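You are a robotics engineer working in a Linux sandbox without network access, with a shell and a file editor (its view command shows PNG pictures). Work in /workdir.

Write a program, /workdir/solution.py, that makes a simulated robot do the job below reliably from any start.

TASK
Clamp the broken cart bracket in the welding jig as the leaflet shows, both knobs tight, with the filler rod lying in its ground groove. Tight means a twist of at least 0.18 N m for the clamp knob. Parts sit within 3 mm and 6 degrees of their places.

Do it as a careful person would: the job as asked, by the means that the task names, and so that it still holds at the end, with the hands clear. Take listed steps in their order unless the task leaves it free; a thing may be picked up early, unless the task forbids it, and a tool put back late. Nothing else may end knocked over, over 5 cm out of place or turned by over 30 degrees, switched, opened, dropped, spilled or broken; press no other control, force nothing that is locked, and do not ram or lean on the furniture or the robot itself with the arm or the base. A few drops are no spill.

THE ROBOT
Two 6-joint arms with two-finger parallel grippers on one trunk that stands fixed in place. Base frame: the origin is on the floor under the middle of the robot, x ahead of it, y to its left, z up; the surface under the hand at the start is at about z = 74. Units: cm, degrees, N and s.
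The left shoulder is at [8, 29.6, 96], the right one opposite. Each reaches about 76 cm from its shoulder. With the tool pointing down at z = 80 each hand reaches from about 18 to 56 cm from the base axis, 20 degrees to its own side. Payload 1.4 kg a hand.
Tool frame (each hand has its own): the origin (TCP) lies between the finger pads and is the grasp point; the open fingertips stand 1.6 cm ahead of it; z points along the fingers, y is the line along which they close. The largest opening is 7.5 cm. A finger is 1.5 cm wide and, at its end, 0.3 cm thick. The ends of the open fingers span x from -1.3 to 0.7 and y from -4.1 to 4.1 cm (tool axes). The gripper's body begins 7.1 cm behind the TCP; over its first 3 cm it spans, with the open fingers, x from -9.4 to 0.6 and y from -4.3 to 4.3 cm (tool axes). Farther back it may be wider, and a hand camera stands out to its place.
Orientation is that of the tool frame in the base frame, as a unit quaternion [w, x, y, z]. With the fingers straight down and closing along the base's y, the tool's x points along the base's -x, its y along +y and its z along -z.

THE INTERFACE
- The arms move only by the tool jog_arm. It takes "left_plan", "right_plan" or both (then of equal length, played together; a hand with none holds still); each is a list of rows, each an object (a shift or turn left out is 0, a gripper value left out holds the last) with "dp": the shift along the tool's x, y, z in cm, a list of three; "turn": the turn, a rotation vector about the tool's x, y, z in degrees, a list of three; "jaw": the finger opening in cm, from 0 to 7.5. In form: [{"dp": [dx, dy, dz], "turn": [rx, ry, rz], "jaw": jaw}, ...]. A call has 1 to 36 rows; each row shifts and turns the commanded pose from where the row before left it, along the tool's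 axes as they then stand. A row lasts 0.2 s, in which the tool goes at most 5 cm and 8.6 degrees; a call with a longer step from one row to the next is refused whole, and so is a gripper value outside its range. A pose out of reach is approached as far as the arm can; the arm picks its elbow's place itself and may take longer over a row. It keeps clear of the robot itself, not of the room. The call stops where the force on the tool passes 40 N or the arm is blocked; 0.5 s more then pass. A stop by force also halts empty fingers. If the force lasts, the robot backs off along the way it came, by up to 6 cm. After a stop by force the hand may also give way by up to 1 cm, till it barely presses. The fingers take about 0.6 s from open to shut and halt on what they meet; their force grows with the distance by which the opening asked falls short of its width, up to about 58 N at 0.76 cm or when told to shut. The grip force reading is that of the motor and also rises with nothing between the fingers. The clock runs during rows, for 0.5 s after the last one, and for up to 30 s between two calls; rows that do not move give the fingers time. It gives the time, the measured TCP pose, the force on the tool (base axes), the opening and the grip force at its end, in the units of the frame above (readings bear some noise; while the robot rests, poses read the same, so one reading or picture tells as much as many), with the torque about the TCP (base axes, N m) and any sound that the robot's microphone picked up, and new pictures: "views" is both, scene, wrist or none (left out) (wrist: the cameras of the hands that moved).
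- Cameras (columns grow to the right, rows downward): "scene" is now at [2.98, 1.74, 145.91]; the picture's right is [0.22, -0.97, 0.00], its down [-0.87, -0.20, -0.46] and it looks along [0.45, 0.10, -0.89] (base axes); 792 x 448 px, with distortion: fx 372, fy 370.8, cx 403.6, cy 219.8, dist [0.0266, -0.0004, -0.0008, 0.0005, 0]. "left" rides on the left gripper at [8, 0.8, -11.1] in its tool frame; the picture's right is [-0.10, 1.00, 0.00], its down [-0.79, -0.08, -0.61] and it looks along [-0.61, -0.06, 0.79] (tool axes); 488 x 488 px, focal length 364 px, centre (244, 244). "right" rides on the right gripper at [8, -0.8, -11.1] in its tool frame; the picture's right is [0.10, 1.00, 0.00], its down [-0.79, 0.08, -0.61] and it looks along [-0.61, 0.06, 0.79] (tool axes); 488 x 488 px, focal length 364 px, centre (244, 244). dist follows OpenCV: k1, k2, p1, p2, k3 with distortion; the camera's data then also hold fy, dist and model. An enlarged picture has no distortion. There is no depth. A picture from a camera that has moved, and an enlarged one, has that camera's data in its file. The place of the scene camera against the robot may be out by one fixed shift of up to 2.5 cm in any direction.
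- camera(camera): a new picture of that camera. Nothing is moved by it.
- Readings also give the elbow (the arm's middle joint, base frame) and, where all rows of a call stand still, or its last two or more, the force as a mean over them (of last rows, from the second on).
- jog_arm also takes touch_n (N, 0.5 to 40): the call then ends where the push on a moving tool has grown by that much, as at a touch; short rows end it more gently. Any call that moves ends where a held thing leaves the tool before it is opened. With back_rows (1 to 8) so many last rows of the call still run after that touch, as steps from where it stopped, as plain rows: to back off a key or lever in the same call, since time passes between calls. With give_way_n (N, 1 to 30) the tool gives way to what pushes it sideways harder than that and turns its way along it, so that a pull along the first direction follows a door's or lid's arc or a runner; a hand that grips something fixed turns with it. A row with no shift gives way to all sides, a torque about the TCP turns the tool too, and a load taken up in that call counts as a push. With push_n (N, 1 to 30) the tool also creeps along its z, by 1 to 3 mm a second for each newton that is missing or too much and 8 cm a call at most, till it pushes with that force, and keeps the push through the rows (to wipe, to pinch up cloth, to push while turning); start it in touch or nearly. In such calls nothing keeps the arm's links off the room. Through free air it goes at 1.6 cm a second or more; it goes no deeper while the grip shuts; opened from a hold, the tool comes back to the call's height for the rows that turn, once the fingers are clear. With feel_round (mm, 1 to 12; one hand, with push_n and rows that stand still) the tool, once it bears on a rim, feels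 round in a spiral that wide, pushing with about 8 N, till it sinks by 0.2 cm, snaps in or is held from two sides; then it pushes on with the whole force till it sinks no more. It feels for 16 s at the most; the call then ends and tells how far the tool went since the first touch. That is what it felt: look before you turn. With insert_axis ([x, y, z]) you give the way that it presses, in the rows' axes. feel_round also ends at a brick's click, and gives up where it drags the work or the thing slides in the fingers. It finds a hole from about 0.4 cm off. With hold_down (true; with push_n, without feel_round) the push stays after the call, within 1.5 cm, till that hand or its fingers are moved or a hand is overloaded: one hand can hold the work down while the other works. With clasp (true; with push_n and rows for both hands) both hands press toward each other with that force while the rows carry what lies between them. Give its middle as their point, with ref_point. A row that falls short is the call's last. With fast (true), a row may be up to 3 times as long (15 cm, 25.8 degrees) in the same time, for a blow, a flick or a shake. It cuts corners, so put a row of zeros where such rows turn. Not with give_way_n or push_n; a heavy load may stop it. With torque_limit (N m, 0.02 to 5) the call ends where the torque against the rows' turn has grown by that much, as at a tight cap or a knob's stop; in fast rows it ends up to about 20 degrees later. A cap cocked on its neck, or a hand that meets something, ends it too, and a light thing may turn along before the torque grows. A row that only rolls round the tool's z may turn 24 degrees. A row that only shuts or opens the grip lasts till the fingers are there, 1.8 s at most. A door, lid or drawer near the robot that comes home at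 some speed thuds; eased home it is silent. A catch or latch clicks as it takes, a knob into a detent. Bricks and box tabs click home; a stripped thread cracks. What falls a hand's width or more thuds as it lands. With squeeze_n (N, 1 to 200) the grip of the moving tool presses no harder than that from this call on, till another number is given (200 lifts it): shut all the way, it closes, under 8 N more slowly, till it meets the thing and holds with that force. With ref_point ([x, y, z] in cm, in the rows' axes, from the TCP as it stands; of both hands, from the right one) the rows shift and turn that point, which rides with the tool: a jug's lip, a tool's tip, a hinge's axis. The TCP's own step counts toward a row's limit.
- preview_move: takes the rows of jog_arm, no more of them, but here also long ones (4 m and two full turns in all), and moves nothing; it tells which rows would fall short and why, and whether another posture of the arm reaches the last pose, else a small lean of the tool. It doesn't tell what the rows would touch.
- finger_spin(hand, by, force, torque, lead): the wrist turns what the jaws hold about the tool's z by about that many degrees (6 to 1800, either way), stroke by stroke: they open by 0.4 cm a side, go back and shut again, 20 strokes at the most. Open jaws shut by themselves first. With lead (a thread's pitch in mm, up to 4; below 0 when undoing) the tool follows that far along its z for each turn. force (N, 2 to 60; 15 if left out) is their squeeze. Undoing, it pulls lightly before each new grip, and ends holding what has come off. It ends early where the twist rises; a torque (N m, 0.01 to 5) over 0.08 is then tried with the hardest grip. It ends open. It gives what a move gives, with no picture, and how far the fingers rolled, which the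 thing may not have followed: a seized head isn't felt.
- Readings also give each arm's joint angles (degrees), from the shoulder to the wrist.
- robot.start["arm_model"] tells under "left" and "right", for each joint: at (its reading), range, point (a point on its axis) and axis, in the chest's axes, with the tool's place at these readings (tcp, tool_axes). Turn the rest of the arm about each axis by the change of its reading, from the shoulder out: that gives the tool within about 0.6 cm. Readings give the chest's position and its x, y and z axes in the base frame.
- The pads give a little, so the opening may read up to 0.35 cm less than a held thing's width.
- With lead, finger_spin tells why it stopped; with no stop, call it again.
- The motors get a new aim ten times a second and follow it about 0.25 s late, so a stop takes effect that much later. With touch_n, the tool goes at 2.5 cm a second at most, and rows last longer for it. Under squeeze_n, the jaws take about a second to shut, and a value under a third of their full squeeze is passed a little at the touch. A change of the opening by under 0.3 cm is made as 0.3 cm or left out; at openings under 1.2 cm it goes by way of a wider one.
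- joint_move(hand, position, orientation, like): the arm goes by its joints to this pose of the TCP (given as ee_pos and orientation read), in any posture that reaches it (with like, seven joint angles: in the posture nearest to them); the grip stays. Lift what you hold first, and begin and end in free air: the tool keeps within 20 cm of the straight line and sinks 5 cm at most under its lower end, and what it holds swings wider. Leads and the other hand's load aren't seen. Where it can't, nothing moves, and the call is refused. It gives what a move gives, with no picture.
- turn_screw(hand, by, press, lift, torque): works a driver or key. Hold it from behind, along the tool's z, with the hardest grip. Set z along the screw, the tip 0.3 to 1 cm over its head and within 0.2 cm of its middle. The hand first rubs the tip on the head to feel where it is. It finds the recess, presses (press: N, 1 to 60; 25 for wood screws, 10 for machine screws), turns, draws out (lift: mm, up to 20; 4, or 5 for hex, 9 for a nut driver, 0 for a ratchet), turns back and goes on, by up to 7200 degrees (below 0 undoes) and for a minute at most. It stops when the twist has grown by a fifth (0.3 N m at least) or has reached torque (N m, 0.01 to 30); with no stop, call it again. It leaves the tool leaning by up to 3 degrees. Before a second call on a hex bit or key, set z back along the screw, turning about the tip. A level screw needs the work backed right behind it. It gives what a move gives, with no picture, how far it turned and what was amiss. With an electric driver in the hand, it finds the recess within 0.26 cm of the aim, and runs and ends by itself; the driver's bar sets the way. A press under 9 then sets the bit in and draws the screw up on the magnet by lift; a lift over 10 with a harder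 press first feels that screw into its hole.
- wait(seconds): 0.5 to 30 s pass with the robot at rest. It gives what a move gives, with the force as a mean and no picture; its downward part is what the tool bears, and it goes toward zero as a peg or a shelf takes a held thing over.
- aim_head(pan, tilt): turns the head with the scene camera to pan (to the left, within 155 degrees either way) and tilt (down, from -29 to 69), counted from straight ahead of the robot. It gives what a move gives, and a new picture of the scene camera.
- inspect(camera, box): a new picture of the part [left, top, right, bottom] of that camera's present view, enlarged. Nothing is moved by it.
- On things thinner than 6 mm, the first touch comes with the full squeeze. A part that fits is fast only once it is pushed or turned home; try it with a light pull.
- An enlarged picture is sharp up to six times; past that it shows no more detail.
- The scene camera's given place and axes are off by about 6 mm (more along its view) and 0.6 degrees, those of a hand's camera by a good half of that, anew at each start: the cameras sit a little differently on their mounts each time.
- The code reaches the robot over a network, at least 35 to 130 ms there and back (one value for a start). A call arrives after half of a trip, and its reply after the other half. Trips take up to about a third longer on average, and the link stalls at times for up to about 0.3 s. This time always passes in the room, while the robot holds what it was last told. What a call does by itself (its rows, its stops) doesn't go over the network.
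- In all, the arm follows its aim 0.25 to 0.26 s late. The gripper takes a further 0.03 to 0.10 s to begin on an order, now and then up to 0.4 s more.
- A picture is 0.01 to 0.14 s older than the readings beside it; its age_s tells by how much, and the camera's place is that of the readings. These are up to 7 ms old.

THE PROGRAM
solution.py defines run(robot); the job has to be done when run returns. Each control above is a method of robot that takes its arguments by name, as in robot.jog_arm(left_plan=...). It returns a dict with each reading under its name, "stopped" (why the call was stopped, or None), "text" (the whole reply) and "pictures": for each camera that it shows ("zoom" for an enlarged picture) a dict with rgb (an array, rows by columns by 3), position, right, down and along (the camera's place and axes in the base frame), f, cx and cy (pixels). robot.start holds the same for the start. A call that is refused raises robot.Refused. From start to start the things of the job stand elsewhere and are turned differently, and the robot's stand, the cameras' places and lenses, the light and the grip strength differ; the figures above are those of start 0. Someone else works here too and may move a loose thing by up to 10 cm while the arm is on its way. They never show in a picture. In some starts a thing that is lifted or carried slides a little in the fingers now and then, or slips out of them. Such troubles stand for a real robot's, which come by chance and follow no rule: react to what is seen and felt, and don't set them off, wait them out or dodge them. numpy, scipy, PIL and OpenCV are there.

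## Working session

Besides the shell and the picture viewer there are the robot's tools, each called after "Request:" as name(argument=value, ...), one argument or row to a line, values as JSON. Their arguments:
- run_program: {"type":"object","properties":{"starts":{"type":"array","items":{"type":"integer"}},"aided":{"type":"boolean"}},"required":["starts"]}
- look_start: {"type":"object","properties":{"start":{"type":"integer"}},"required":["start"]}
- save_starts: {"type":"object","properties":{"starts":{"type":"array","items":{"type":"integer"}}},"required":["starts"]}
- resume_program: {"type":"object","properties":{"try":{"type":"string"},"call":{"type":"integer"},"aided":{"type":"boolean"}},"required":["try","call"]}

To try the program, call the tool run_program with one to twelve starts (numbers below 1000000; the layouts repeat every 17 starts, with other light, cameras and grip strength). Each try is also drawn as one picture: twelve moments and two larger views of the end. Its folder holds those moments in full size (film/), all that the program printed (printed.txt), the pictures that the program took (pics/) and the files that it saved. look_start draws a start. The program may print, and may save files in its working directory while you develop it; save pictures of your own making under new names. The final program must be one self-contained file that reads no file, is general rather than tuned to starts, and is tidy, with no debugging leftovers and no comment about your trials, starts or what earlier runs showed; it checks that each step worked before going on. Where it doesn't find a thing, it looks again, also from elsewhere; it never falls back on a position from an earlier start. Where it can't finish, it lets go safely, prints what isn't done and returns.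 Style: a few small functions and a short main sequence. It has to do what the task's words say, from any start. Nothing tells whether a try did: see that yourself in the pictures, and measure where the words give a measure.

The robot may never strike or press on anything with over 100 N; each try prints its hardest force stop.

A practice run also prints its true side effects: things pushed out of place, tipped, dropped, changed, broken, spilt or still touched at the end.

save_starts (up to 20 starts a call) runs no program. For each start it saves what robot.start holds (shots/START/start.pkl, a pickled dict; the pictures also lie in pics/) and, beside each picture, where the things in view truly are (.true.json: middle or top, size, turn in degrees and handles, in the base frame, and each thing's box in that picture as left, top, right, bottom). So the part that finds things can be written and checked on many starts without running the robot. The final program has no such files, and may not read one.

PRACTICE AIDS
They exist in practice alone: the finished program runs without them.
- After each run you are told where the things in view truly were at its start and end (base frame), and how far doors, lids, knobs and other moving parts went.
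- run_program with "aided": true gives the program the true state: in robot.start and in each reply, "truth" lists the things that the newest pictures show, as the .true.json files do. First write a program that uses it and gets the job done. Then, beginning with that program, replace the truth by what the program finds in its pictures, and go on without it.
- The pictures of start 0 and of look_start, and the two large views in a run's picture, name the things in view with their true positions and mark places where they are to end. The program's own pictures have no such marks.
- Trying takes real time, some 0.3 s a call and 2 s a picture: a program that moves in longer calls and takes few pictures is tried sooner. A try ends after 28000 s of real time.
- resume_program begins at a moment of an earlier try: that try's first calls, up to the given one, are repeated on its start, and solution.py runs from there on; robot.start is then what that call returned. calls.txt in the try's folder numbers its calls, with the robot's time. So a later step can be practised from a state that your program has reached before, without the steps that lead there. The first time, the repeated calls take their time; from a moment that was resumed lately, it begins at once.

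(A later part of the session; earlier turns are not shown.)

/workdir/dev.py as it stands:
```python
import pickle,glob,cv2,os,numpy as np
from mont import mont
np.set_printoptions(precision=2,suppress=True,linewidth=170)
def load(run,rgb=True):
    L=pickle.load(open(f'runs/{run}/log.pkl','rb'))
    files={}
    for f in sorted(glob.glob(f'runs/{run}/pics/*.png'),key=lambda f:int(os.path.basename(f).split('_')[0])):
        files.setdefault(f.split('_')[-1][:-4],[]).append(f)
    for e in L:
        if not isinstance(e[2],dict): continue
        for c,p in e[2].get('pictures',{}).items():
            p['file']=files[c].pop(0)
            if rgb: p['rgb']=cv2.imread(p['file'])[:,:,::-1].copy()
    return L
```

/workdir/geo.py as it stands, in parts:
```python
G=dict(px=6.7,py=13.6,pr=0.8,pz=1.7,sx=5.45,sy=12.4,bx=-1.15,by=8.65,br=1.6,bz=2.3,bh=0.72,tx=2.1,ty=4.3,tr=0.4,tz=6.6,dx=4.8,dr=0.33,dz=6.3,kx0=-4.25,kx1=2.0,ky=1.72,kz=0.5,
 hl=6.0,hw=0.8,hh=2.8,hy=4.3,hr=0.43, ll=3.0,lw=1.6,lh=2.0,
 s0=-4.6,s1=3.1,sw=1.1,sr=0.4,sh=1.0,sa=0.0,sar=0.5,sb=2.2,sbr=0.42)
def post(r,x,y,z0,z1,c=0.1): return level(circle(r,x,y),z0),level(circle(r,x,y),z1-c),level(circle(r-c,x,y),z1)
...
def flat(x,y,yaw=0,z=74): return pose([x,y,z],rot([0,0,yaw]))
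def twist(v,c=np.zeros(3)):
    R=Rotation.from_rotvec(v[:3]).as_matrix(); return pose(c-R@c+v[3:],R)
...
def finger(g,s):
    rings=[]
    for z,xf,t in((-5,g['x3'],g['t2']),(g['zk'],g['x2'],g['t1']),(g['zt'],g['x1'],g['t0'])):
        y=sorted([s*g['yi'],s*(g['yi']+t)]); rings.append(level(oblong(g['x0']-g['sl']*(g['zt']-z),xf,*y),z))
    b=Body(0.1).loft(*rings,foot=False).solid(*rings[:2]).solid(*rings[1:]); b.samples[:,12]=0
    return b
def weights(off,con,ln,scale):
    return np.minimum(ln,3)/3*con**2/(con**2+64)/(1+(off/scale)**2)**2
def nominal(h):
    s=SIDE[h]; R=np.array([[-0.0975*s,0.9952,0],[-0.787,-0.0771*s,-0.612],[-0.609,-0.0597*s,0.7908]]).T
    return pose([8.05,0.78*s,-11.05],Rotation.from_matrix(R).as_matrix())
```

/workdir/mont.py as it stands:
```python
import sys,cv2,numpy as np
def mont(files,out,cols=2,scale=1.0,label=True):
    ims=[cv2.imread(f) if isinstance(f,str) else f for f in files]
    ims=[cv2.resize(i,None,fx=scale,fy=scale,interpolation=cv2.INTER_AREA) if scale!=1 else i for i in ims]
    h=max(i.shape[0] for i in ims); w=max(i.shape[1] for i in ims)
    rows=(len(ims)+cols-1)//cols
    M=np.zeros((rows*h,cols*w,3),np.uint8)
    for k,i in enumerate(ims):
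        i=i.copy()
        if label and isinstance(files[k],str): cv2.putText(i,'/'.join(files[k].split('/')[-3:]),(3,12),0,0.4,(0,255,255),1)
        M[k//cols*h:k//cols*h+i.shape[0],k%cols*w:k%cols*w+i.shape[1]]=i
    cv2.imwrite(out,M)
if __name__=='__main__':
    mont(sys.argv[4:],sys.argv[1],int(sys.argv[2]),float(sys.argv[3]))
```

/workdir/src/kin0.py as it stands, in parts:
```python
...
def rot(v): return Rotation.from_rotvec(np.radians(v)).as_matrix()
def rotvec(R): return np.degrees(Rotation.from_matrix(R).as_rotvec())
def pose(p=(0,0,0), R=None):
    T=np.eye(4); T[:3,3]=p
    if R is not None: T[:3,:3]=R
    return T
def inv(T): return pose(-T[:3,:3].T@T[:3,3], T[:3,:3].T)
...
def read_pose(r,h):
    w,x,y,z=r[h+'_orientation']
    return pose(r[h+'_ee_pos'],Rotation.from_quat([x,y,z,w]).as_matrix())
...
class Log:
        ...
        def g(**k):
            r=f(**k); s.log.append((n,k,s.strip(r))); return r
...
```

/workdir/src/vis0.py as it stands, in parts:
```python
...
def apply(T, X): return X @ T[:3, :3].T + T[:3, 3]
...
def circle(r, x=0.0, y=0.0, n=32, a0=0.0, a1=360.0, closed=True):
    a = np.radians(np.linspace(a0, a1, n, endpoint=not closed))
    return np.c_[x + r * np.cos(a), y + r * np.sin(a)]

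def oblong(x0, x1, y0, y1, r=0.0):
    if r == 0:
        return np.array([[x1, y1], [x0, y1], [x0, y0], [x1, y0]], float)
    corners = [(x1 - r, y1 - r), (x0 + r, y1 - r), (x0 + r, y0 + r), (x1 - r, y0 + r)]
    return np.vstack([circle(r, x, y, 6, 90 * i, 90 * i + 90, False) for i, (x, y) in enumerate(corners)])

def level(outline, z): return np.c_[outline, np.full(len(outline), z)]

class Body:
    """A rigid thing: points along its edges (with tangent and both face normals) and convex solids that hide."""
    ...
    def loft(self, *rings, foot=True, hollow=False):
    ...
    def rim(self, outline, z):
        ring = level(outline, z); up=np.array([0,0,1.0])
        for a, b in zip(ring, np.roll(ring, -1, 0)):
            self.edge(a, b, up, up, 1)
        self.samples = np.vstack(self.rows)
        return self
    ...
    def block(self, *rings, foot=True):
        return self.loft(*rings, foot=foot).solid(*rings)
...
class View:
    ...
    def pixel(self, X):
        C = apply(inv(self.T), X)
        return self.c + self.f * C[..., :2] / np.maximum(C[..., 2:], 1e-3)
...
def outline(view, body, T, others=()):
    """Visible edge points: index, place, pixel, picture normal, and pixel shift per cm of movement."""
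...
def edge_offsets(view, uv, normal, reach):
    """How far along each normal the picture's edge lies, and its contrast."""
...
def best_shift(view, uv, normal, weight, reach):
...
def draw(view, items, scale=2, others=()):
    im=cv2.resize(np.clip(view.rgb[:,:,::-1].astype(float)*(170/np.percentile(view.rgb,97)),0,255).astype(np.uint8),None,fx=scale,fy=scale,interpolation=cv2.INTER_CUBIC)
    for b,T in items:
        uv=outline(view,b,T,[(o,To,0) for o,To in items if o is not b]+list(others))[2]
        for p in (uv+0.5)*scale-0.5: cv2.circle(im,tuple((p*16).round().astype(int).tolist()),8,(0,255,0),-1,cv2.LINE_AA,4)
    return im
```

View /workdir/v/a.png

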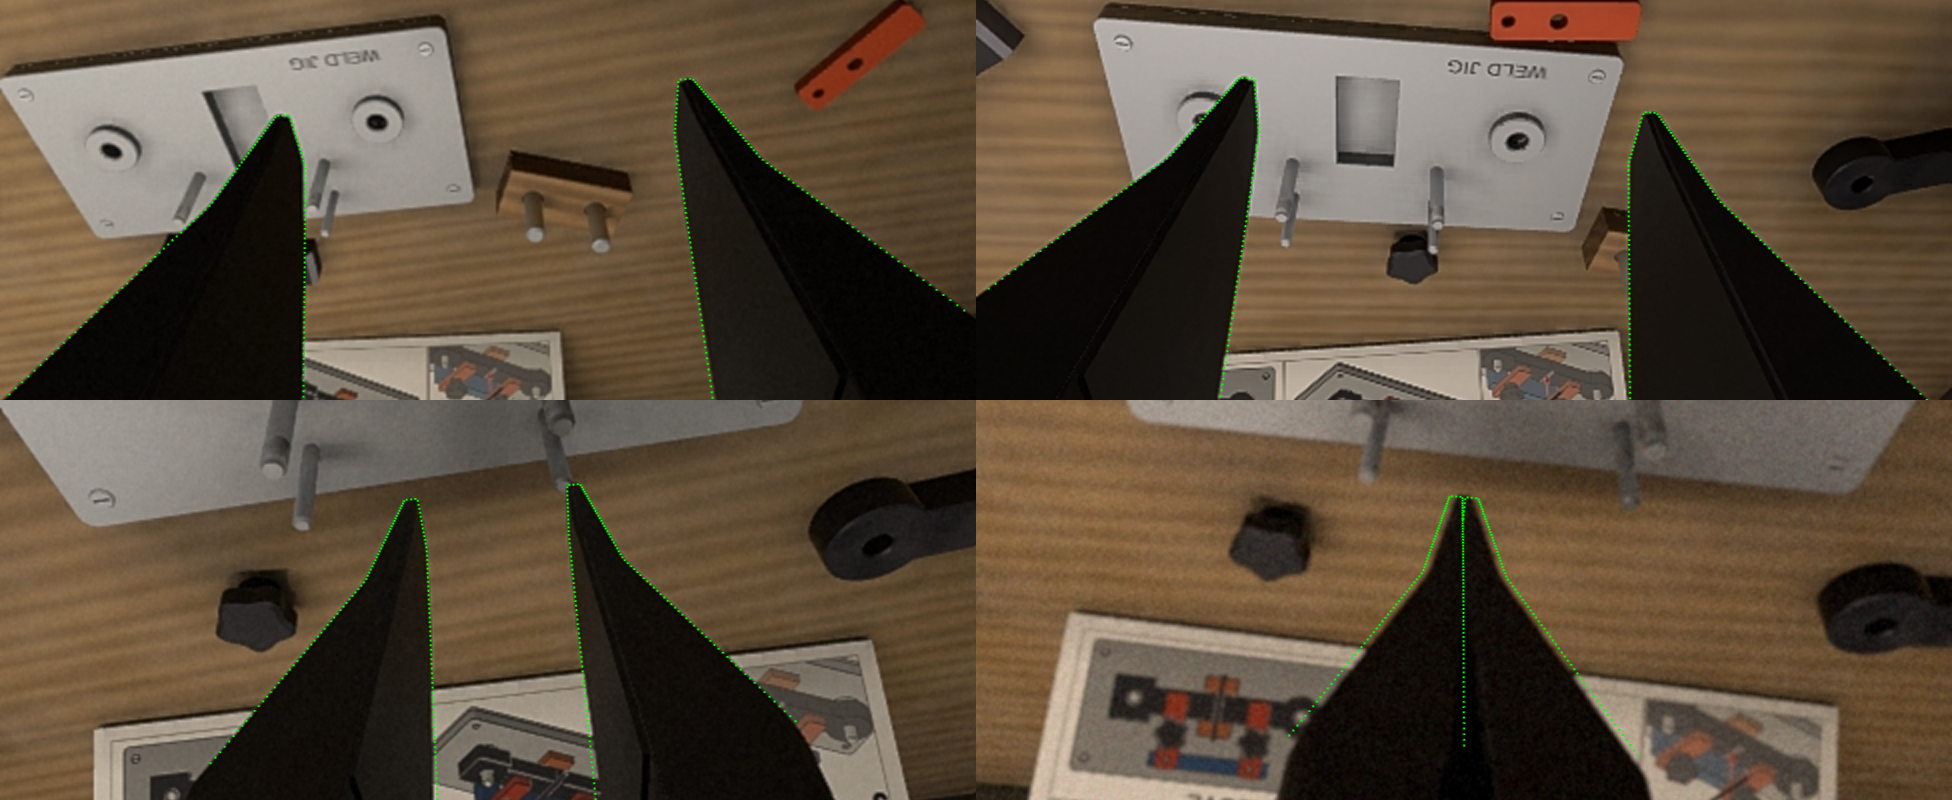

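```bash
cd /workdir; cat >> geo.py <<'E'
F={'zt': 1.644, 'x0': -0.706, 'x1': 0.554, 't0': 0.265, 'zk': -1.127, 'x2': 0.614, 't1': 0.714, 'x3': 0.6, 't2': 2.349, 'sl': 0.728, 'yi': 0.028}
G.update(rr=2.3,rl=8.5,rw=1.5,rh=2.0,rho=0.72,rb=0.5,rbz=1.5,qa=2.4,qb=2.4,qw=2.4,qr=0.4,nr=1.65,na=0.15,nz0=1.1,nz1=2.05,nz2=2.3,nc=0.87,ns=1.0,n2=0.0,ir=0.6,ic=0.15,iz=5.4,fr=0.25,fl=3.5,s0=-4.6,s1=3.1+0.5,sb=2.7)
G['s0']=-4.1
def half(g,kind):
    w,l=g['rw'],g['rl']
    if kind=='round':
        a=np.degrees(np.arcsin(w/g['rr'])); head=circle(g['rr'],0,0,40,a-90,270-a,False); solid=circle(g['rr'])
    else:
        solid=oblong(-g['qw'],g['qw'],-g['qa'],g['qb'],g['qr']); head=np.vstack([[w,-g['qa']],solid[18:],solid[:18],[-w,-g['qa']]])
    s=1 if kind=='round' else -1
    ring=lambda l,z:level(s*np.vstack([head,[-w,-l],[w,-l]]),z)
    b=Body().loft(ring(l,0),ring(l,g['rbz']),ring(l-g['rb'],g['rh'])).rim(circle(g['rho']),g['rh'])
    S=b.samples; b.samples=S[~((abs(S[:,2]-g['rbz'])<1e-6)&((S[:,6:9]*S[:,9:12]).sum(1)>0.99))]
    sh=lambda l,z:level(s*oblong(-w,w,-l,0),z)
    return b.solid(level(s*solid,0),level(s*solid,g['rh'])).solid(sh(l,0),sh(l,g['rbz']),sh(l-g['rb'],g['rh']))
def knob(g):
    a=np.radians(np.arange(40)*9.); o=circle(1,n=40)*(g['nr']+g['na']*np.cos(5*a)+g['n2']*np.cos(10*a))[:,None]
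    b=Body(0.15).loft(level(o,g['nz0']),level(o,g['nz1']),level(o*g['nc'],g['nz2']))
    c=circle(g['nr']-g['na']); b.solid(level(c,g['nz0']),level(c,g['nz1']))
    for k in range(5):
        lobe=np.vstack([o[np.arange(8*k-3,8*k+4)],[0,0]]); b.solid(level(lobe,g['nz0']),level(lobe,g['nz1']))
    return b.block(level(circle(g['ns']),0),level(circle(g['ns']),g['nz0']))
def pin(g): return Body(0.1).block(level(circle(g['ir']-g['ic']),0),level(circle(g['ir']),g['ic']),*post(g['ir'],0,0,0,g['iz'],g['ic'])[1:])
def rod(g): return Body(0.1).block(*[level(circle(g['fr'],n=24),x)[:,[2,0,1]] for x in(-g['fl'],g['fl'])])
def pinblock(g):
    o=oblong(-2,2,-4.2,4.2); return Body().block(level(o,0),level(o,2.3))
MAKE=dict(jig=jig,heel=heel,block=block,strap=strap,round=lambda g:half(g,'round'),square=lambda g:half(g,'square'),knob=knob,pin=pin,rod=rod,pinblock=pinblock)
FING={s:finger(F,s) for s in(1,-1)}
PALM=Body().solid(level(oblong(-9.4,1.0,-7,7),-5),level(oblong(-9.4,1.0,-7,7),-11))
def hand(T,w): return [(FING[s],T@pose([0,s*w/2,0]),0.12) for s in(1,-1)]+[(PALM,T,0.2)]
NAME={'backing block':'block','heel bar':'heel','locating pin':'pin','round bracket half':'round','square bracket half':'square','clamp strap':'strap','filler rod':'rod','clamp knob':'knob','pin block':'pinblock'}
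def true_pose(t):
    k=NAME[t['name']]; T=flat(*t['centre'][:2],t['yaw']+90,t['centre'][2] if k=='rod' else t['foot_top_z'][0])
    return k,T@pose({'round':[0,3.1,0],'square':[0,-3.05,0],'strap':[-(G['s0']+G['s1'])/2,0,0]}.get(k,[0,0,0]))
def swing(view,shift):
    """rotate view so that its picture content shifts by shift px"""
    view.T=view.T@pose(R=Rotation.from_rotvec([shift[1]/view.f,-shift[0]/view.f,0]).as_matrix())
E
cat > ba.py <<'E'
from dev import *
for f in('src/kin0.py','src/vis0.py','geo.py'): exec(open(f).read())
MOUNT={h:twist(np.r_[np.radians(x[:3]),x[3:]],nominal(h)[:3,3])@nominal(h) for h,x in dict(left=[-0.35,0.13,0.16,-0.03,-0.18,-0.25],right=[-0.23,0.06,0.25,0.18,0.01,-0.35]).items()}
L=load('006_start0')
items=[['jig',flat(43.7,2.0)]]+[list(true_pose(t)) for t in L[0][2]['truth'] if t['name'] in NAME]
V=[]
for i,(n,k,r) in enumerate(L):
    if 'left_width' in r: last=r
    for c,p in r.get('pictures',{}).items():
        cam=k.get('camera',c)
        if c=='scene' or i==0: continue
        v=View(p); v.cam=cam; v.i=i; v.r=last; v.T0=v.T.copy()
        if cam!='scene': v.T=read_pose(last,cam)@MOUNT[cam]
        V.append(v)
import json
for f in ['runs/002_start0/pics/003_zoom']+[f'runs/003_start0/pics/{i:03d}_zoom' for i in range(9,19)]:
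    v=View({**json.load(open(f+'.json')),'rgb':cv2.imread(f+'.png')[:,:,::-1]}); v.cam='scene'; v.i=f; v.T0=v.T.copy(); V.append(v)
B={k:m(G) for k,m in MAKE.items()}
def occ(v): return [] if v.cam=='scene' else hand(v.T@inv(MOUNT[v.cam]),v.r[v.cam+'_width'])
def seen(v):
    o=occ(v); out=[]
    for j,(k,T) in enumerate(items):
        near=[(B[k2],T2,0) for j2,(k2,T2) in enumerate(items) if j2!=j and np.linalg.norm(T2[:3,3]-T[:3,3])<(25 if 'jig' in(k,k2) else 9)]
        if not ((v.pixel(apply(T,B[k].samples[::20,:3]))-v.size/2).__abs__()<v.size/2).all(1).any(): continue
        e=outline(v,B[k],T,o+near)
        if len(e[0]): out.append((j,e))
    return out
for v in V:
    best=None; T0=v.T.copy()
    for roll in ([0] if v.cam=='scene' else np.arange(-6,7,2)):
        v.T=T0@pose(R=rot([0,0,roll])); e=[x for j,x in seen(v)]
        uv,nr,ln=[np.concatenate([x[i] for x in e])[::3] for i in(2,3,5)]
        s,d=best_shift(v,uv,nr,np.minimum(ln,4),int(45*v.f/364) if v.cam!='scene' else 40)
        if best is None or s>best[0]: best=(s,d,v.T.copy())
    v.T=best[2]; swing(v,best[1])
keys=[k for k in G if k not in('sx','sy','kz','sa','hl','hh','ll','lw','lh','sh','rh','nz2','iz','fl')]; n=len(keys); ni=len(items); X=np.zeros((ni,6))
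for it,reach in enumerate([12,12,8,8,6,6,5,4,4,3,3,3,2,2,2]):
    B={k:m(G) for k,m in MAKE.items()}
    if it in(0,6,10):
        FAST=True; D={k:np.array([(m({**G,q:G[q]+1e-6}).samples[:,:3]-B[k].samples[:,:3])/1e-6 for q in keys]) for k,m in MAKE.items()}; FAST=False
    else:
        for k,m in MAKE.items():
            if D[k].shape[1]!=len(B[k].samples): FAST=True; D[k]=np.array([(m({**G,q:G[q]+1e-6}).samples[:,:3]-B[k].samples[:,:3])/1e-6 for q in keys]); FAST=False
    N=n+6*ni+6*len(V); H=np.zeros((N,N)); g=np.zeros(N); offs=[]
    for vi,v in enumerate(V):
        v.offs=[]
        for j,(idx,P,uv,nr,rate,ln) in seen(v):
            k,T=items[j]
            rr=reach*(1.5 if v.f>1000 else 1)
            off,con=edge_offsets(v,uv,nr,rr); W=weights(off,con,ln,rr/2); v.offs+=list(off[con>10])
            J=np.c_[(D[k][:,idx]*(rate@T[:3,:3])).sum(2).T,np.cross(P-T[:3,3],rate),rate,-np.cross(P-v.T[:3,3],rate),-rate]
            ix=np.r_[:n,n+6*j:n+6*j+6,n+6*ni+6*vi:n+6*ni+6*vi+6]
            H[np.ix_(ix,ix)]+=J.T@(J*W[:,None]); g[ix]+=J.T@(W*off)
        ix=n+6*ni+6*vi+np.arange(6); H[ix,ix]+=[1/0.05**2]*3+[1/0.5**2 if v.cam!='scene' else 1e3]*3
    for j,(k,T) in enumerate(items):
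        pw=np.array([1e9,1e9,1,1e2,1e2,1e6 if k!='rod' else 100]) if k!='jig' else np.array([1e9,1e9,1e9,1,1,1e6]); ix=n+6*j+np.arange(6); H[ix,ix]+=pw+(1e5 if it<3 else 0); g[ix]-=pw*X[j]
    H[:n,:n]+=np.eye(n)*(1e7 if it<3 else 30)
    d=np.linalg.solve(H,g)
    for k,x in zip(keys,d): G[k]+=x
    for j in range(ni): x=d[n+6*j:n+6*j+6]; X[j]+=x; items[j][1]=twist(x,items[j][1][:3,3])@items[j][1]
    for vi,v in enumerate(V): v.T=twist(d[n+6*ni+6*vi:][:6],v.T[:3,3])@v.T
B={k:m(G) for k,m in MAKE.items()}
print({k:round(float(x),3) for k,x in G.items()})
for j,(k,T) in enumerate(items): print(k,T[:3,3],np.degrees(X[j,2]).round(1),X[j,3:])
print([round(float(np.median(np.abs(v.offs))),2) for v in V])
pickle.dump((G,items,[(v.cam,v.i,v.T,getattr(v,'r',None) and {k:x for k,x in v.r.items() if k!='pictures'},v.T0) for v in V],MOUNT),open('ba.pkl','wb'))
os.makedirs('v/ba',exist_ok=True)
for i,v in enumerate(V): cv2.imwrite(f'v/ba/{i}.png',draw(v,[(B[k],T) for k,T in items],2 if v.cam!='scene' else 1,occ(v)))
print(len(V))
E
time python3 ba.py
```

```text
{'px': 6.7, 'py': 13.621, 'pr': 0.603, 'pz': 1.649, 'sx': 5.45, 'sy': 12.4, 'bx': -1.152, 'by': 8.596, 'br': 1.525, 'bz': 2.343, 'bh': 0.644, 'tx': 2.067, 'ty': 4.243, 'tr': 0.387, 'tz': 6.226, 'dx': 4.701, 'dr': 0.29, 'dz': 6.034, 'kx0': -4.303, 'kx1': 1.92, 'ky': 1.697, 'kz': 0.5, 'hl': 6.0, 'hw': 0.793, 'hh': 2.8, 'hy': 4.238, 'hr': 0.351, 'll': 3.0, 'lw': 1.6, 'lh': 2.0, 's0': -4.261, 's1': 3.536, 'sw': 1.08, 'sr': 0.385, 'sh': 1.0, 'sa': 0.0, 'sar': 0.472, 'sb': 2.65, 'sbr': 0.369, 'rr': 2.248, 'rl': 8.575, 'rw': 1.467, 'rh': 2.0, 'rho': 0.639, 'rb': 0.391, 'rbz': 0.846, 'qa': 2.034, 'qb': 2.418, 'qw': 2.412, 'qr': 0.431, 'nr': 1.614, 'na': 0.176, 'nz0': 0.347, 'nz1': 2.254, 'nz2': 2.3, 'nc': 1.015, 'ns': 1.237, 'n2':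 0.004, 'ir': 0.593, 'ic': 0.008, 'iz': 5.4, 'fr': 0.256, 'fl': 3.5}
jig [43.64  2.02 74.  ] -0.0 [-0.06  0.02 -0.  ]
block [31.44  0.73 74.  ] 0.4 [-0.16  0.03  0.  ]
heel [ 41.02 -15.65  74.  ] 0.3 [ 0.02 -0.15  0.  ]
pin [37.15 23.59 74.5 ] -47.2 [-0.15  0.19 -0.  ]
pin [38.45 19.35 74.5 ] 37.6 [-0.15  0.15 -0.  ]
round [57.51 20.43 74.  ] -0.3 [0.19 0.31 0.  ]
square [ 61.91 -33.4   74.  ] 0.3 [-0.04  0.03 -0.  ]
strap [37.25 41.1  74.  ] 0.6 [-0.   -0.05  0.  ]
strap [24.46  6.58 74.  ] 0.6 [-0.15  0.14 -0.  ]
rod [ 39.84 -21.49  75.67] 0.3 [ 0.04 -0.19  0.07]
knob [ 37.   -29.31  74.  ] -17.7 [ 0.   -0.31  0.  ]
knob [56.5  -7.24 74.  ] -18.5 [ 0.    0.06 -0.  ]
pinblock [37.86 21.47 74.  ] 0.1 [-0.04  0.17  0.  ]
[0.27, 0.17, 0.23, 0.44, 0.6, 0.89, 0.57, 1.06, 0.24, 0.2, 0.2, 0.19, 0.19, 0.22, 0.27, 0.82, 0.25, 0.17, 0.34, 0.21, 0.19, 0.2, 0.22, 0.23, 0.17, 0.23, 0.27, 0.3, 0.49, 0.36, 0.4, 0.48, 0.32, 0.3, 0.28, 0.23, 0.22, 0.26, 0.32, 0.41, 0.37, 0.24, 0.43, 0.24, 0.26, 0.24, 0.27, 0.23, 0.24, 0.24, 0.24, 0.25, 0.25, 0.27, 0.27, 0.25, 0.25, 0.28, 0.28, 0.23, 0.25, 0.23, 0.25, 0.27, 0.27, 0.27, 0.25, 0.21, 0.38, 0.26, 0.46, 0.31, 0.41, 0.27, 0.22, 0.24, 0.51, 0.41]
78
real	0m57.601s
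user	1m15.522s
sys	0m1.721s
```

```bash
cd /workdir; python3 mont.py v/a.png 3 0.66 v/ba/{5,7,9,29,35,38}.png;  python3 mont.py v/b.png 2 1 v/ba/{67,70,71,74,76,77}.png
```

```text
(no output)
```

View /workdir/v/a.png

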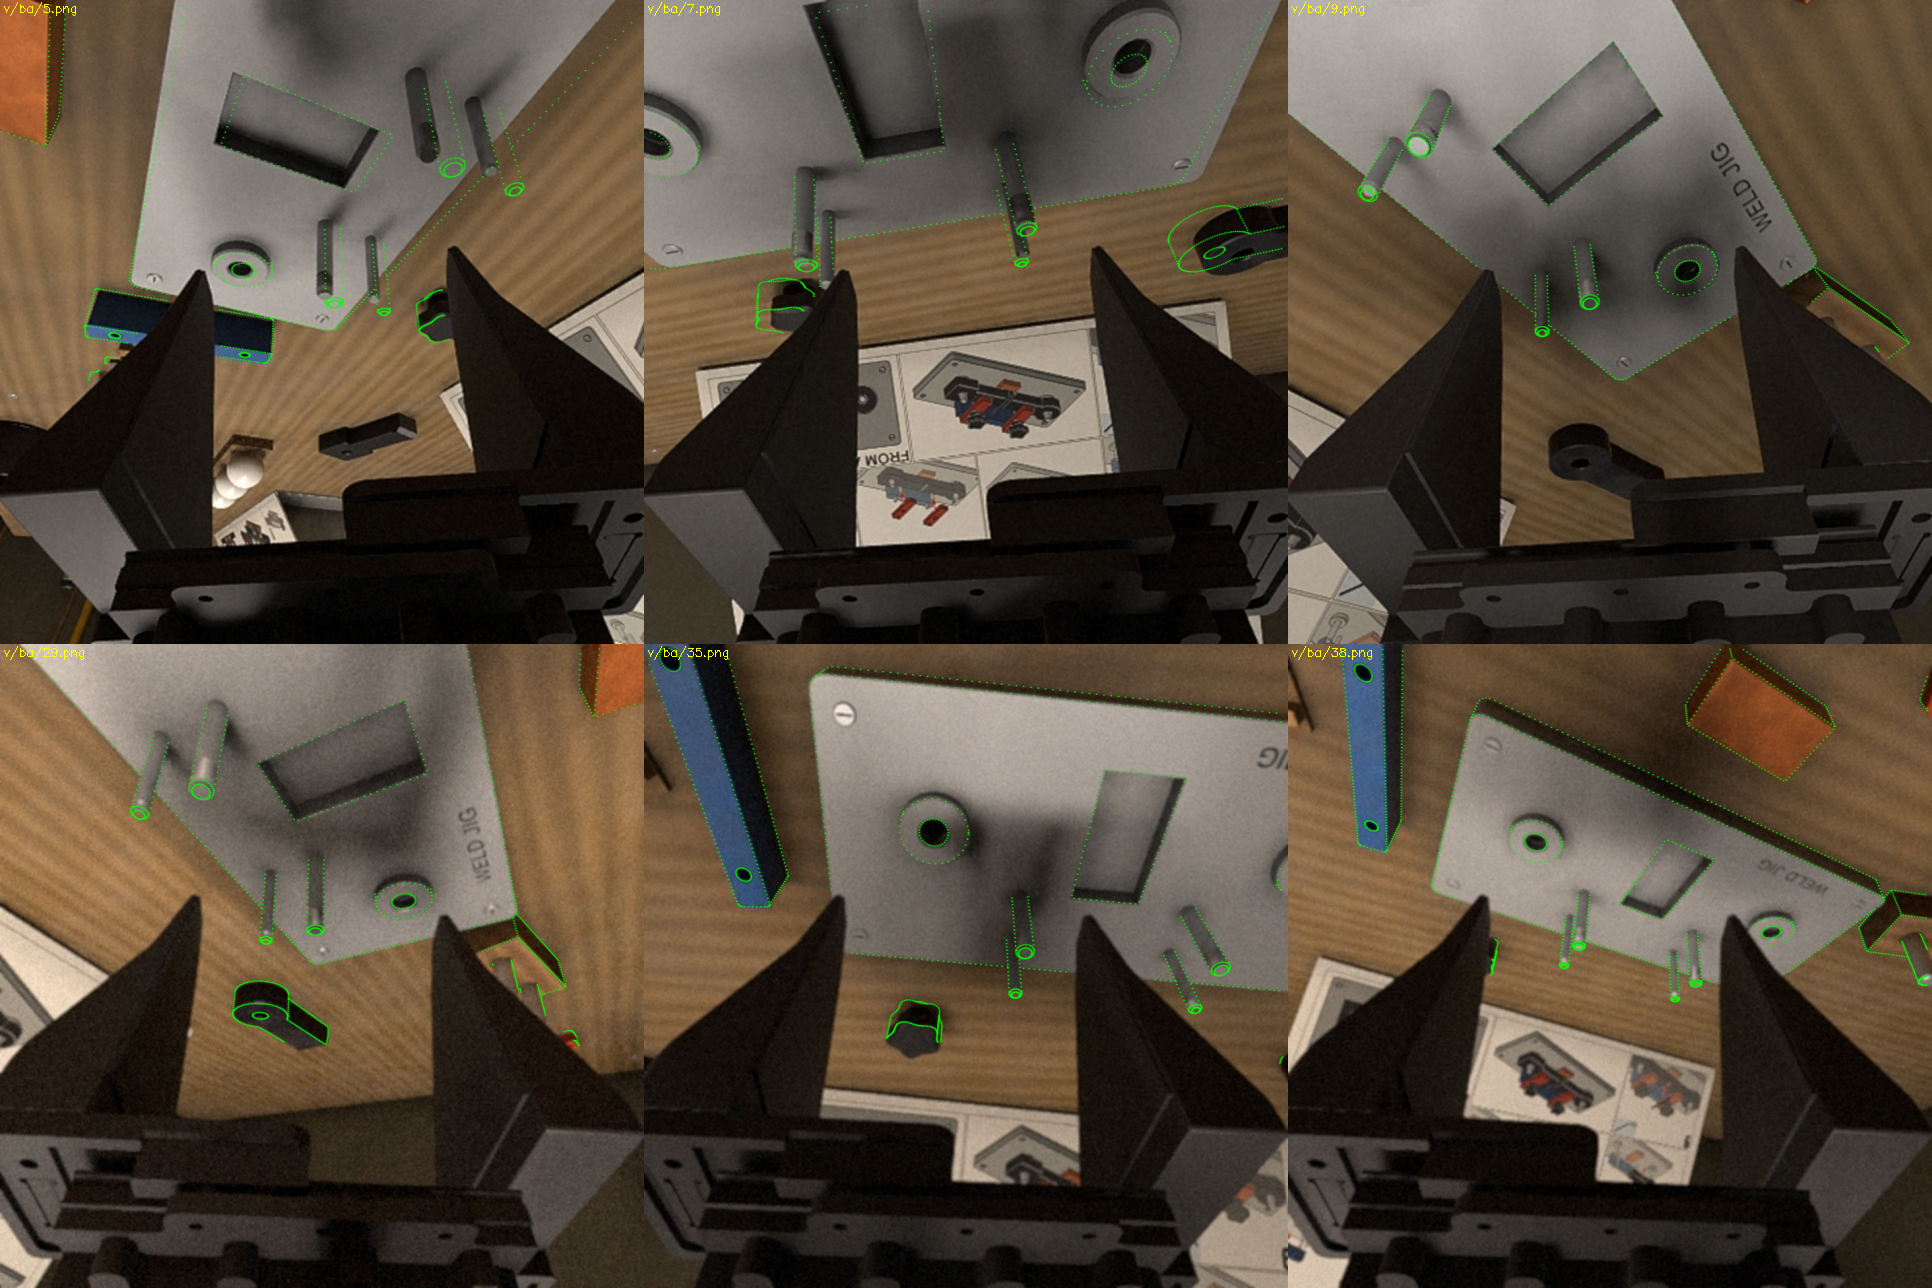

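View /workdir/v/b.png

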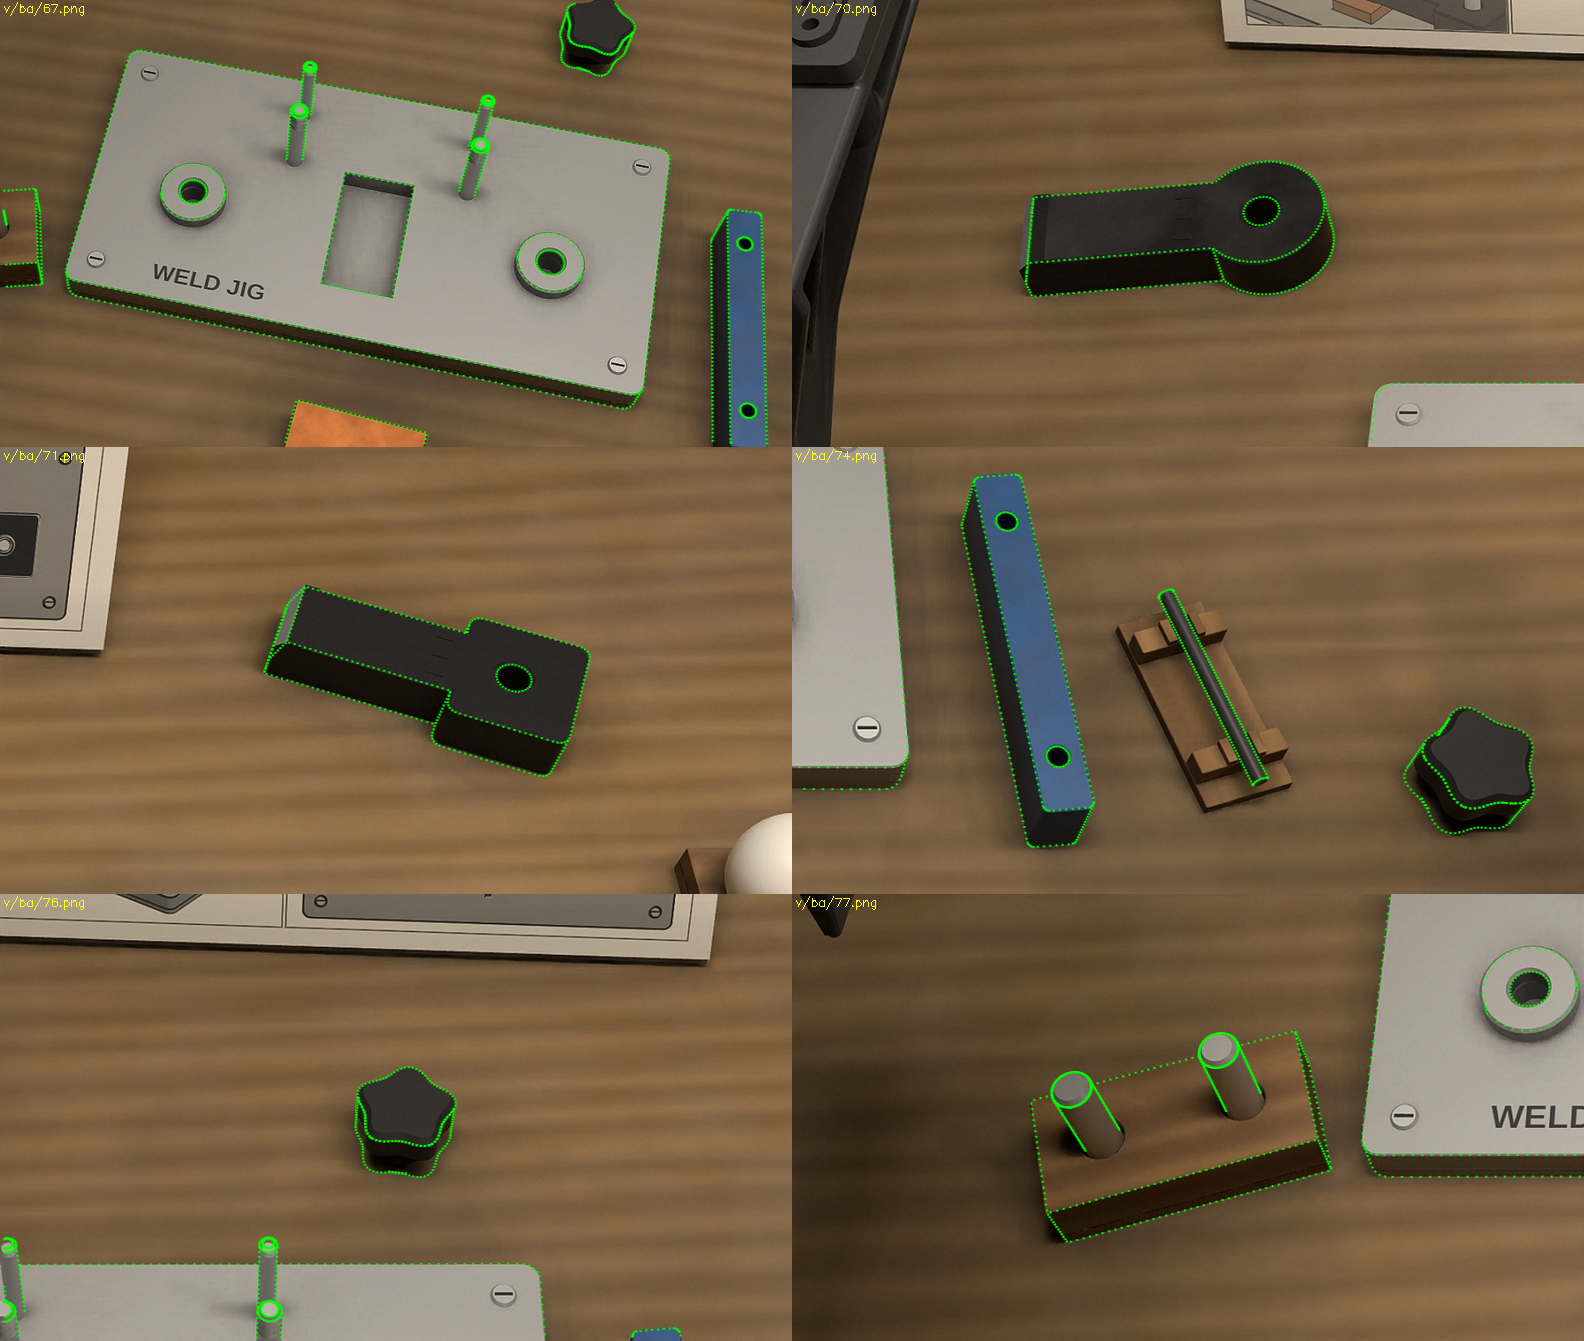

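```bash
cd /workdir; cat > /tmp/t.py <<'E'
from dev import *
for f in('src/kin0.py','src/vis0.py','geo.py'): exec(open(f).read())
G,items,V,MOUNT=pickle.load(open('ba.pkl','rb'))
for vi,(cam,i,T,r,T0) in enumerate(V):
    if cam=='scene' or vi in (3,4,5,6,7,15) or vi in(20,21,22,23,24) or (vi>62): continue
    R=read_pose(r,cam); A=T@inv(MOUNT[cam]); E=inv(R)@A
    print(vi,cam[0],np.round(r[cam+'_joint angles'])[[0,1,3,4,5,6]].astype(int),'W',A[:3,3]-R[:3,3],rotvec(A[:3,:3]@R[:3,:3].T),'T',E[:3,3],rotvec(E[:3,:3]))
E
python3 /tmp/t.py | sed 's/  */ /g'
```

```text
1 l [37 42 69 57 99 36] W [ 0.16 1.96 -0.22] [ 3.78 5.21 -1.2 ] T [-0.1 1.96 0.25] [-3.35 5.2 2.14]
2 l [37 41 70 54 92 7] W [ 0.19 1.95 -0.24] [ 3.74 4.87 -1.19] T [0.84 1.79 0.03] [-0.49 6.08 1.37]
8 l [ 37 46 69 59 104 66] W [ 0.12 1.83 -0.12] [ 3.39 5.44 -1.28] T [-0.94 1.52 0.4 ] [-5.11 3.01 2.74]
9 l [33 47 68 66 95 93] W [ 0.12 1.5 -0.01] [ 2.75 5.4 -1.32] T [-1.35 0.65 0.12] [-5.92 0.33 1.82]
10 l [25 38 84 58 90 85] W [0.09 1.33 0.08] [ 1.83 5.43 -1.13] T [-1.2 0.59 -0.07] [-5.62 1.11 1.13]
11 l [30 42 76 58 92 30] W [0.1 1.67 0.17] [ 2.65 5.57 -1. ] T [-0.12 1.66 -0.17] [-2.58 5.57 1.2 ]
12 l [31 37 79 64 90 31] W [0.26 1.65 0.4 ] [ 2.6 5.38 -1.04] T [-0.25 1.66 -0.39] [-2.56 5.39 1.06]
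13 l [34 28 87 56 91 5] W [0.19 1.86 0.04] [ 3.35 5.22 -1.12] T [ 0.73 1.71 -0.16] [-0.14 6.18 1.19]
14 l [ 39 12 109 40 96 17] W [ 0.18 1.98 -0.41] [ 3.95 5. -1.12] T [0.63 1.92 0.19] [-1.46 6.08 1.66]
16 l [32 39 81 41 97 20] W [ 0.01 1.65 -0.47] [ 3.23 5.52 -1.39] T [0.42 1.63 0.35] [-1.6 6. 2.05]
17 l [37 42 69 57 99 37] W [ 0.18 1.9 -0.18] [ 3.59 5.17 -1.19] T [-0.13 1.9 0.23] [-3.15 5.16 2.11]
18 l [37 42 69 57 99 37] W [-0.48 1.8 -0.64] [ 4.11 1.96 -0.56] T [0.63 1.8 0.5 ] [-3.82 1.95 1.63]
19 l [37 42 69 57 99 37] W [ 0.15 1.95 -0.24] [ 3.67 5.36 -1.12] T [-0.08 1.95 0.28] [-3.25 5.35 2.06]
25 r [ 41 50 54 64 100 40] W [ 0.07 -1.18 -0.24] [-2.33 2.38 -0.57] T [-0. -1.18 0.26] [ 2.39 2.39 -0.07]
26 r [41 48 58 59 93 11] W [-0.02 -1.17 -0.3 ] [-2.59 2.39 -0.53] T [ 0.65 -1. 0.14] [1.17 3.36 0.23]
27 r [ 41 49 58 60 85 -19] W [ 0.19 -1.28 -0.26] [-2.6 2.81 -0.64] T [ 1.05 -0.8 -0.01] [-0.94 3.66 0.9 ]
28 r [ 41 50 55 65 78 -48] W [ 0.11 -1.23 -0.2 ] [-2.72 2.38 -0.46] T [ 1.24 -0.1 -0.14] [-2.19 2.71 1.07]
29 r [ 40 40 79 38 81 -19] W [-0.04 -1.25 -0.5 ] [-2.67 2.74 -0.3 ] T [ 1.21 -0.59 -0.01] [-0.83 3.68 0.75]
30 r [42 35 89 27 96 10] W [ 0.08 -1.32 -0.69] [-2.5 2.53 -0.4 ] T [ 0.86 -1.18 0.31] [ 0.98 3.44 -0.12]
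31 r [ 44 39 82 36 110 41] W [ 0.08 -1.27 -0.6 ] [-2.59 2.18 -0.42] T [ 0.22 -1.27 0.56] [ 2.46 2.17 -0.93]
32 r [ 41 53 56 65 104 70] W [-0.02 -1. -0.23] [-2.28 2.17 -0.47] T [-0.4 -0.88 0.34] [ 3.07 0.75 -0.35]
33 r [37 54 54 73 95 98] W [ 0.13 -0.88 -0.18] [-2.16 2.35 -0.62] T [-0.81 -0.33 0.25] [ 3.16 -0.7 0.36]
34 r [30 43 76 62 90 90] W [ 0.11 -0.94 -0.03] [-1.92 2.5 -0.67] T [-0.87 -0.36 0.03] [ 3.12 -0.44 0.68]
35 r [34 47 67 62 93 34] W [ 0.06 -1.08 0.11] [-2.02 2.58 -0.83] T [-0.06 -1.08 -0.1 ] [2.07 2.59 0.65]
36 r [36 42 70 68 90 36] W [ 0.23 -1.05 0.17] [-1.99 2.66 -0.77] T [-0.23 -1.06 -0.17] [1.99 2.67 0.75]
37 r [39 33 79 58 91 9] W [ 0.08 -1.18 0.03] [-2.3 2.76 -0.67] T [ 0.51 -1.06 -0.11] [0.73 3.54 0.56]
38 r [ 44 18 102 42 98 22] W [-0.03 -1.23 -0.22] [-2.56 2.66 -0.42] T [ 0.5 -1.15 0.05] [ 1.54 3.38 -0.09]
39 r [38 48 60 46 94 7] W [-0.06 -1.04 -0.5 ] [-2.37 2.61 -0.3 ] T [ 0.73 -0.87 0.21] [ 0.81 3.44 -0.07]
40 r [36 44 72 46 98 24] W [-0.13 -1.03 -0.31] [-2.07 2.74 -0.33] T [ 0.4 -0.99 0.19] [ 1.57 3.07 -0.21]
41 r [ 41 50 54 64 100 40] W [-0.03 -1.09 -0.26] [-2.32 2.31 -0.45] T [ 0.09 -1.09 0.24] [ 2.36 2.31 -0.19]
42 r [ 41 50 54 64 100 40] W [-0.68 -1.19 -0.98] [-1.94 -1.65 -0.11] T [ 0.91 -1.19 0.77] [ 1.9 -1.65 -0.4 ]
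43 r [ 41 50 54 64 100 40] W [-0.02 -1.08 -0.25] [-2.37 2.34 -0.44] T [ 0.08 -1.08 0.24] [ 2.41 2.34 -0.21]
44 r [ 41 50 54 64 100 40] W [-0.04 -1.07 -0.24] [-2.31 2.31 -0.45] T [ 0.1 -1.07 0.23] [ 2.35 2.31 -0.18]
45 r [ 41 51 53 64 100 40] W [-0.1 -0.99 -0.25] [-2.31 2.35 -0.35] T [ 0.16 -0.99 0.22] [ 2.33 2.34 -0.28]
46 r [ 41 51 53 64 100 40] W [-0.09 -0.98 -0.27] [-2.36 2.35 -0.3 ] T [ 0.15 -0.98 0.24] [ 2.37 2.34 -0.33]
47 r [ 41 51 54 64 100 40] W [-0.03 -1.06 -0.3 ] [-2.32 2.39 -0.49] T [ 0.11 -1.06 0.29] [ 2.36 2.39 -0.15]
48 r [ 41 50 54 64 100 40] W [-0.04 -1.12 -0.33] [-2.35 2.35 -0.5 ] T [ 0.12 -1.12 0.32] [ 2.4 2.35 -0.14]
49 r [ 41 50 55 64 100 40] W [ 0.04 -1.19 -0.31] [-2.41 2.37 -0.69] T [ 0.04 -1.18 0.31] [2.5 2.37 0.03]
50 r [ 41 50 54 64 100 40] W [ 0.05 -1.18 -0.26] [-2.28 2.35 -0.59] T [ 0.02 -1.17 0.27] [ 2.36 2.35 -0.03]
51 r [ 41 51 54 64 100 40] W [ 0.08 -1.19 -0.25] [-2.3 2.31 -0.61] T [-0.01 -1.18 0.26] [ 2.38 2.3 -0.02]
52 r [ 41 51 53 64 100 40] W [ 0.05 -1.17 -0.28] [-2.39 2.28 -0.64] T [ 0.02 -1.17 0.29] [ 2.48 2.28 -0.01]
53 r [ 41 51 54 64 100 40] W [ 0.05 -1.19 -0.34] [-2.41 2.36 -0.59] T [ 0.04 -1.18 0.34] [ 2.48 2.35 -0.06]
54 r [ 41 51 54 64 100 40] W [-0.06 -1.05 -0.31] [-2.42 2.41 -0.48] T [ 0.14 -1.04 0.29] [ 2.48 2.4 -0.17]
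55 r [ 41 50 55 64 100 40] W [-0.1 -1.04 -0.33] [-2.36 2.38 -0.34] T [ 0.17 -1.04 0.3 ] [ 2.38 2.36 -0.29]
56 r [ 41 50 55 64 100 40] W [-0.12 -0.99 -0.3 ] [-2.37 2.37 -0.36] T [ 0.19 -0.99 0.26] [ 2.4 2.36 -0.28]
57 r [ 41 50 54 64 100 40] W [-0.09 -1.01 -0.26] [-2.31 2.3 -0.35] T [ 0.15 -1.01 0.23] [ 2.34 2.28 -0.28]
58 r [ 41 50 54 65 100 40] W [-0.09 -1.02 -0.28] [-2.35 2.33 -0.35] T [ 0.15 -1.02 0.25] [ 2.37 2.32 -0.29]
59 r [ 41 50 54 64 100 40] W [-0.11 -0.99 -0.3 ] [-2.35 2.3 -0.34] T [ 0.18 -0.99 0.27] [ 2.37 2.28 -0.29]
60 r [ 41 50 54 64 100 40] W [-0.1 -1.01 -0.28] [-2.3 2.28 -0.32] T [ 0.17 -1.01 0.24] [ 2.32 2.27 -0.3 ]
61 r [ 41 50 55 64 100 40] W [-0.08 -1.06 -0.3 ] [-2.28 2.27 -0.46] T [ 0.15 -1.06 0.28] [ 2.33 2.26 -0.16]
62 r [ 41 50 55 64 100 40] W [-0.11 -1.01 -0.28] [-2.42 2.24 -0.37] T [ 0.17 -1.01 0.24] [ 2.45 2.22 -0.28]
```

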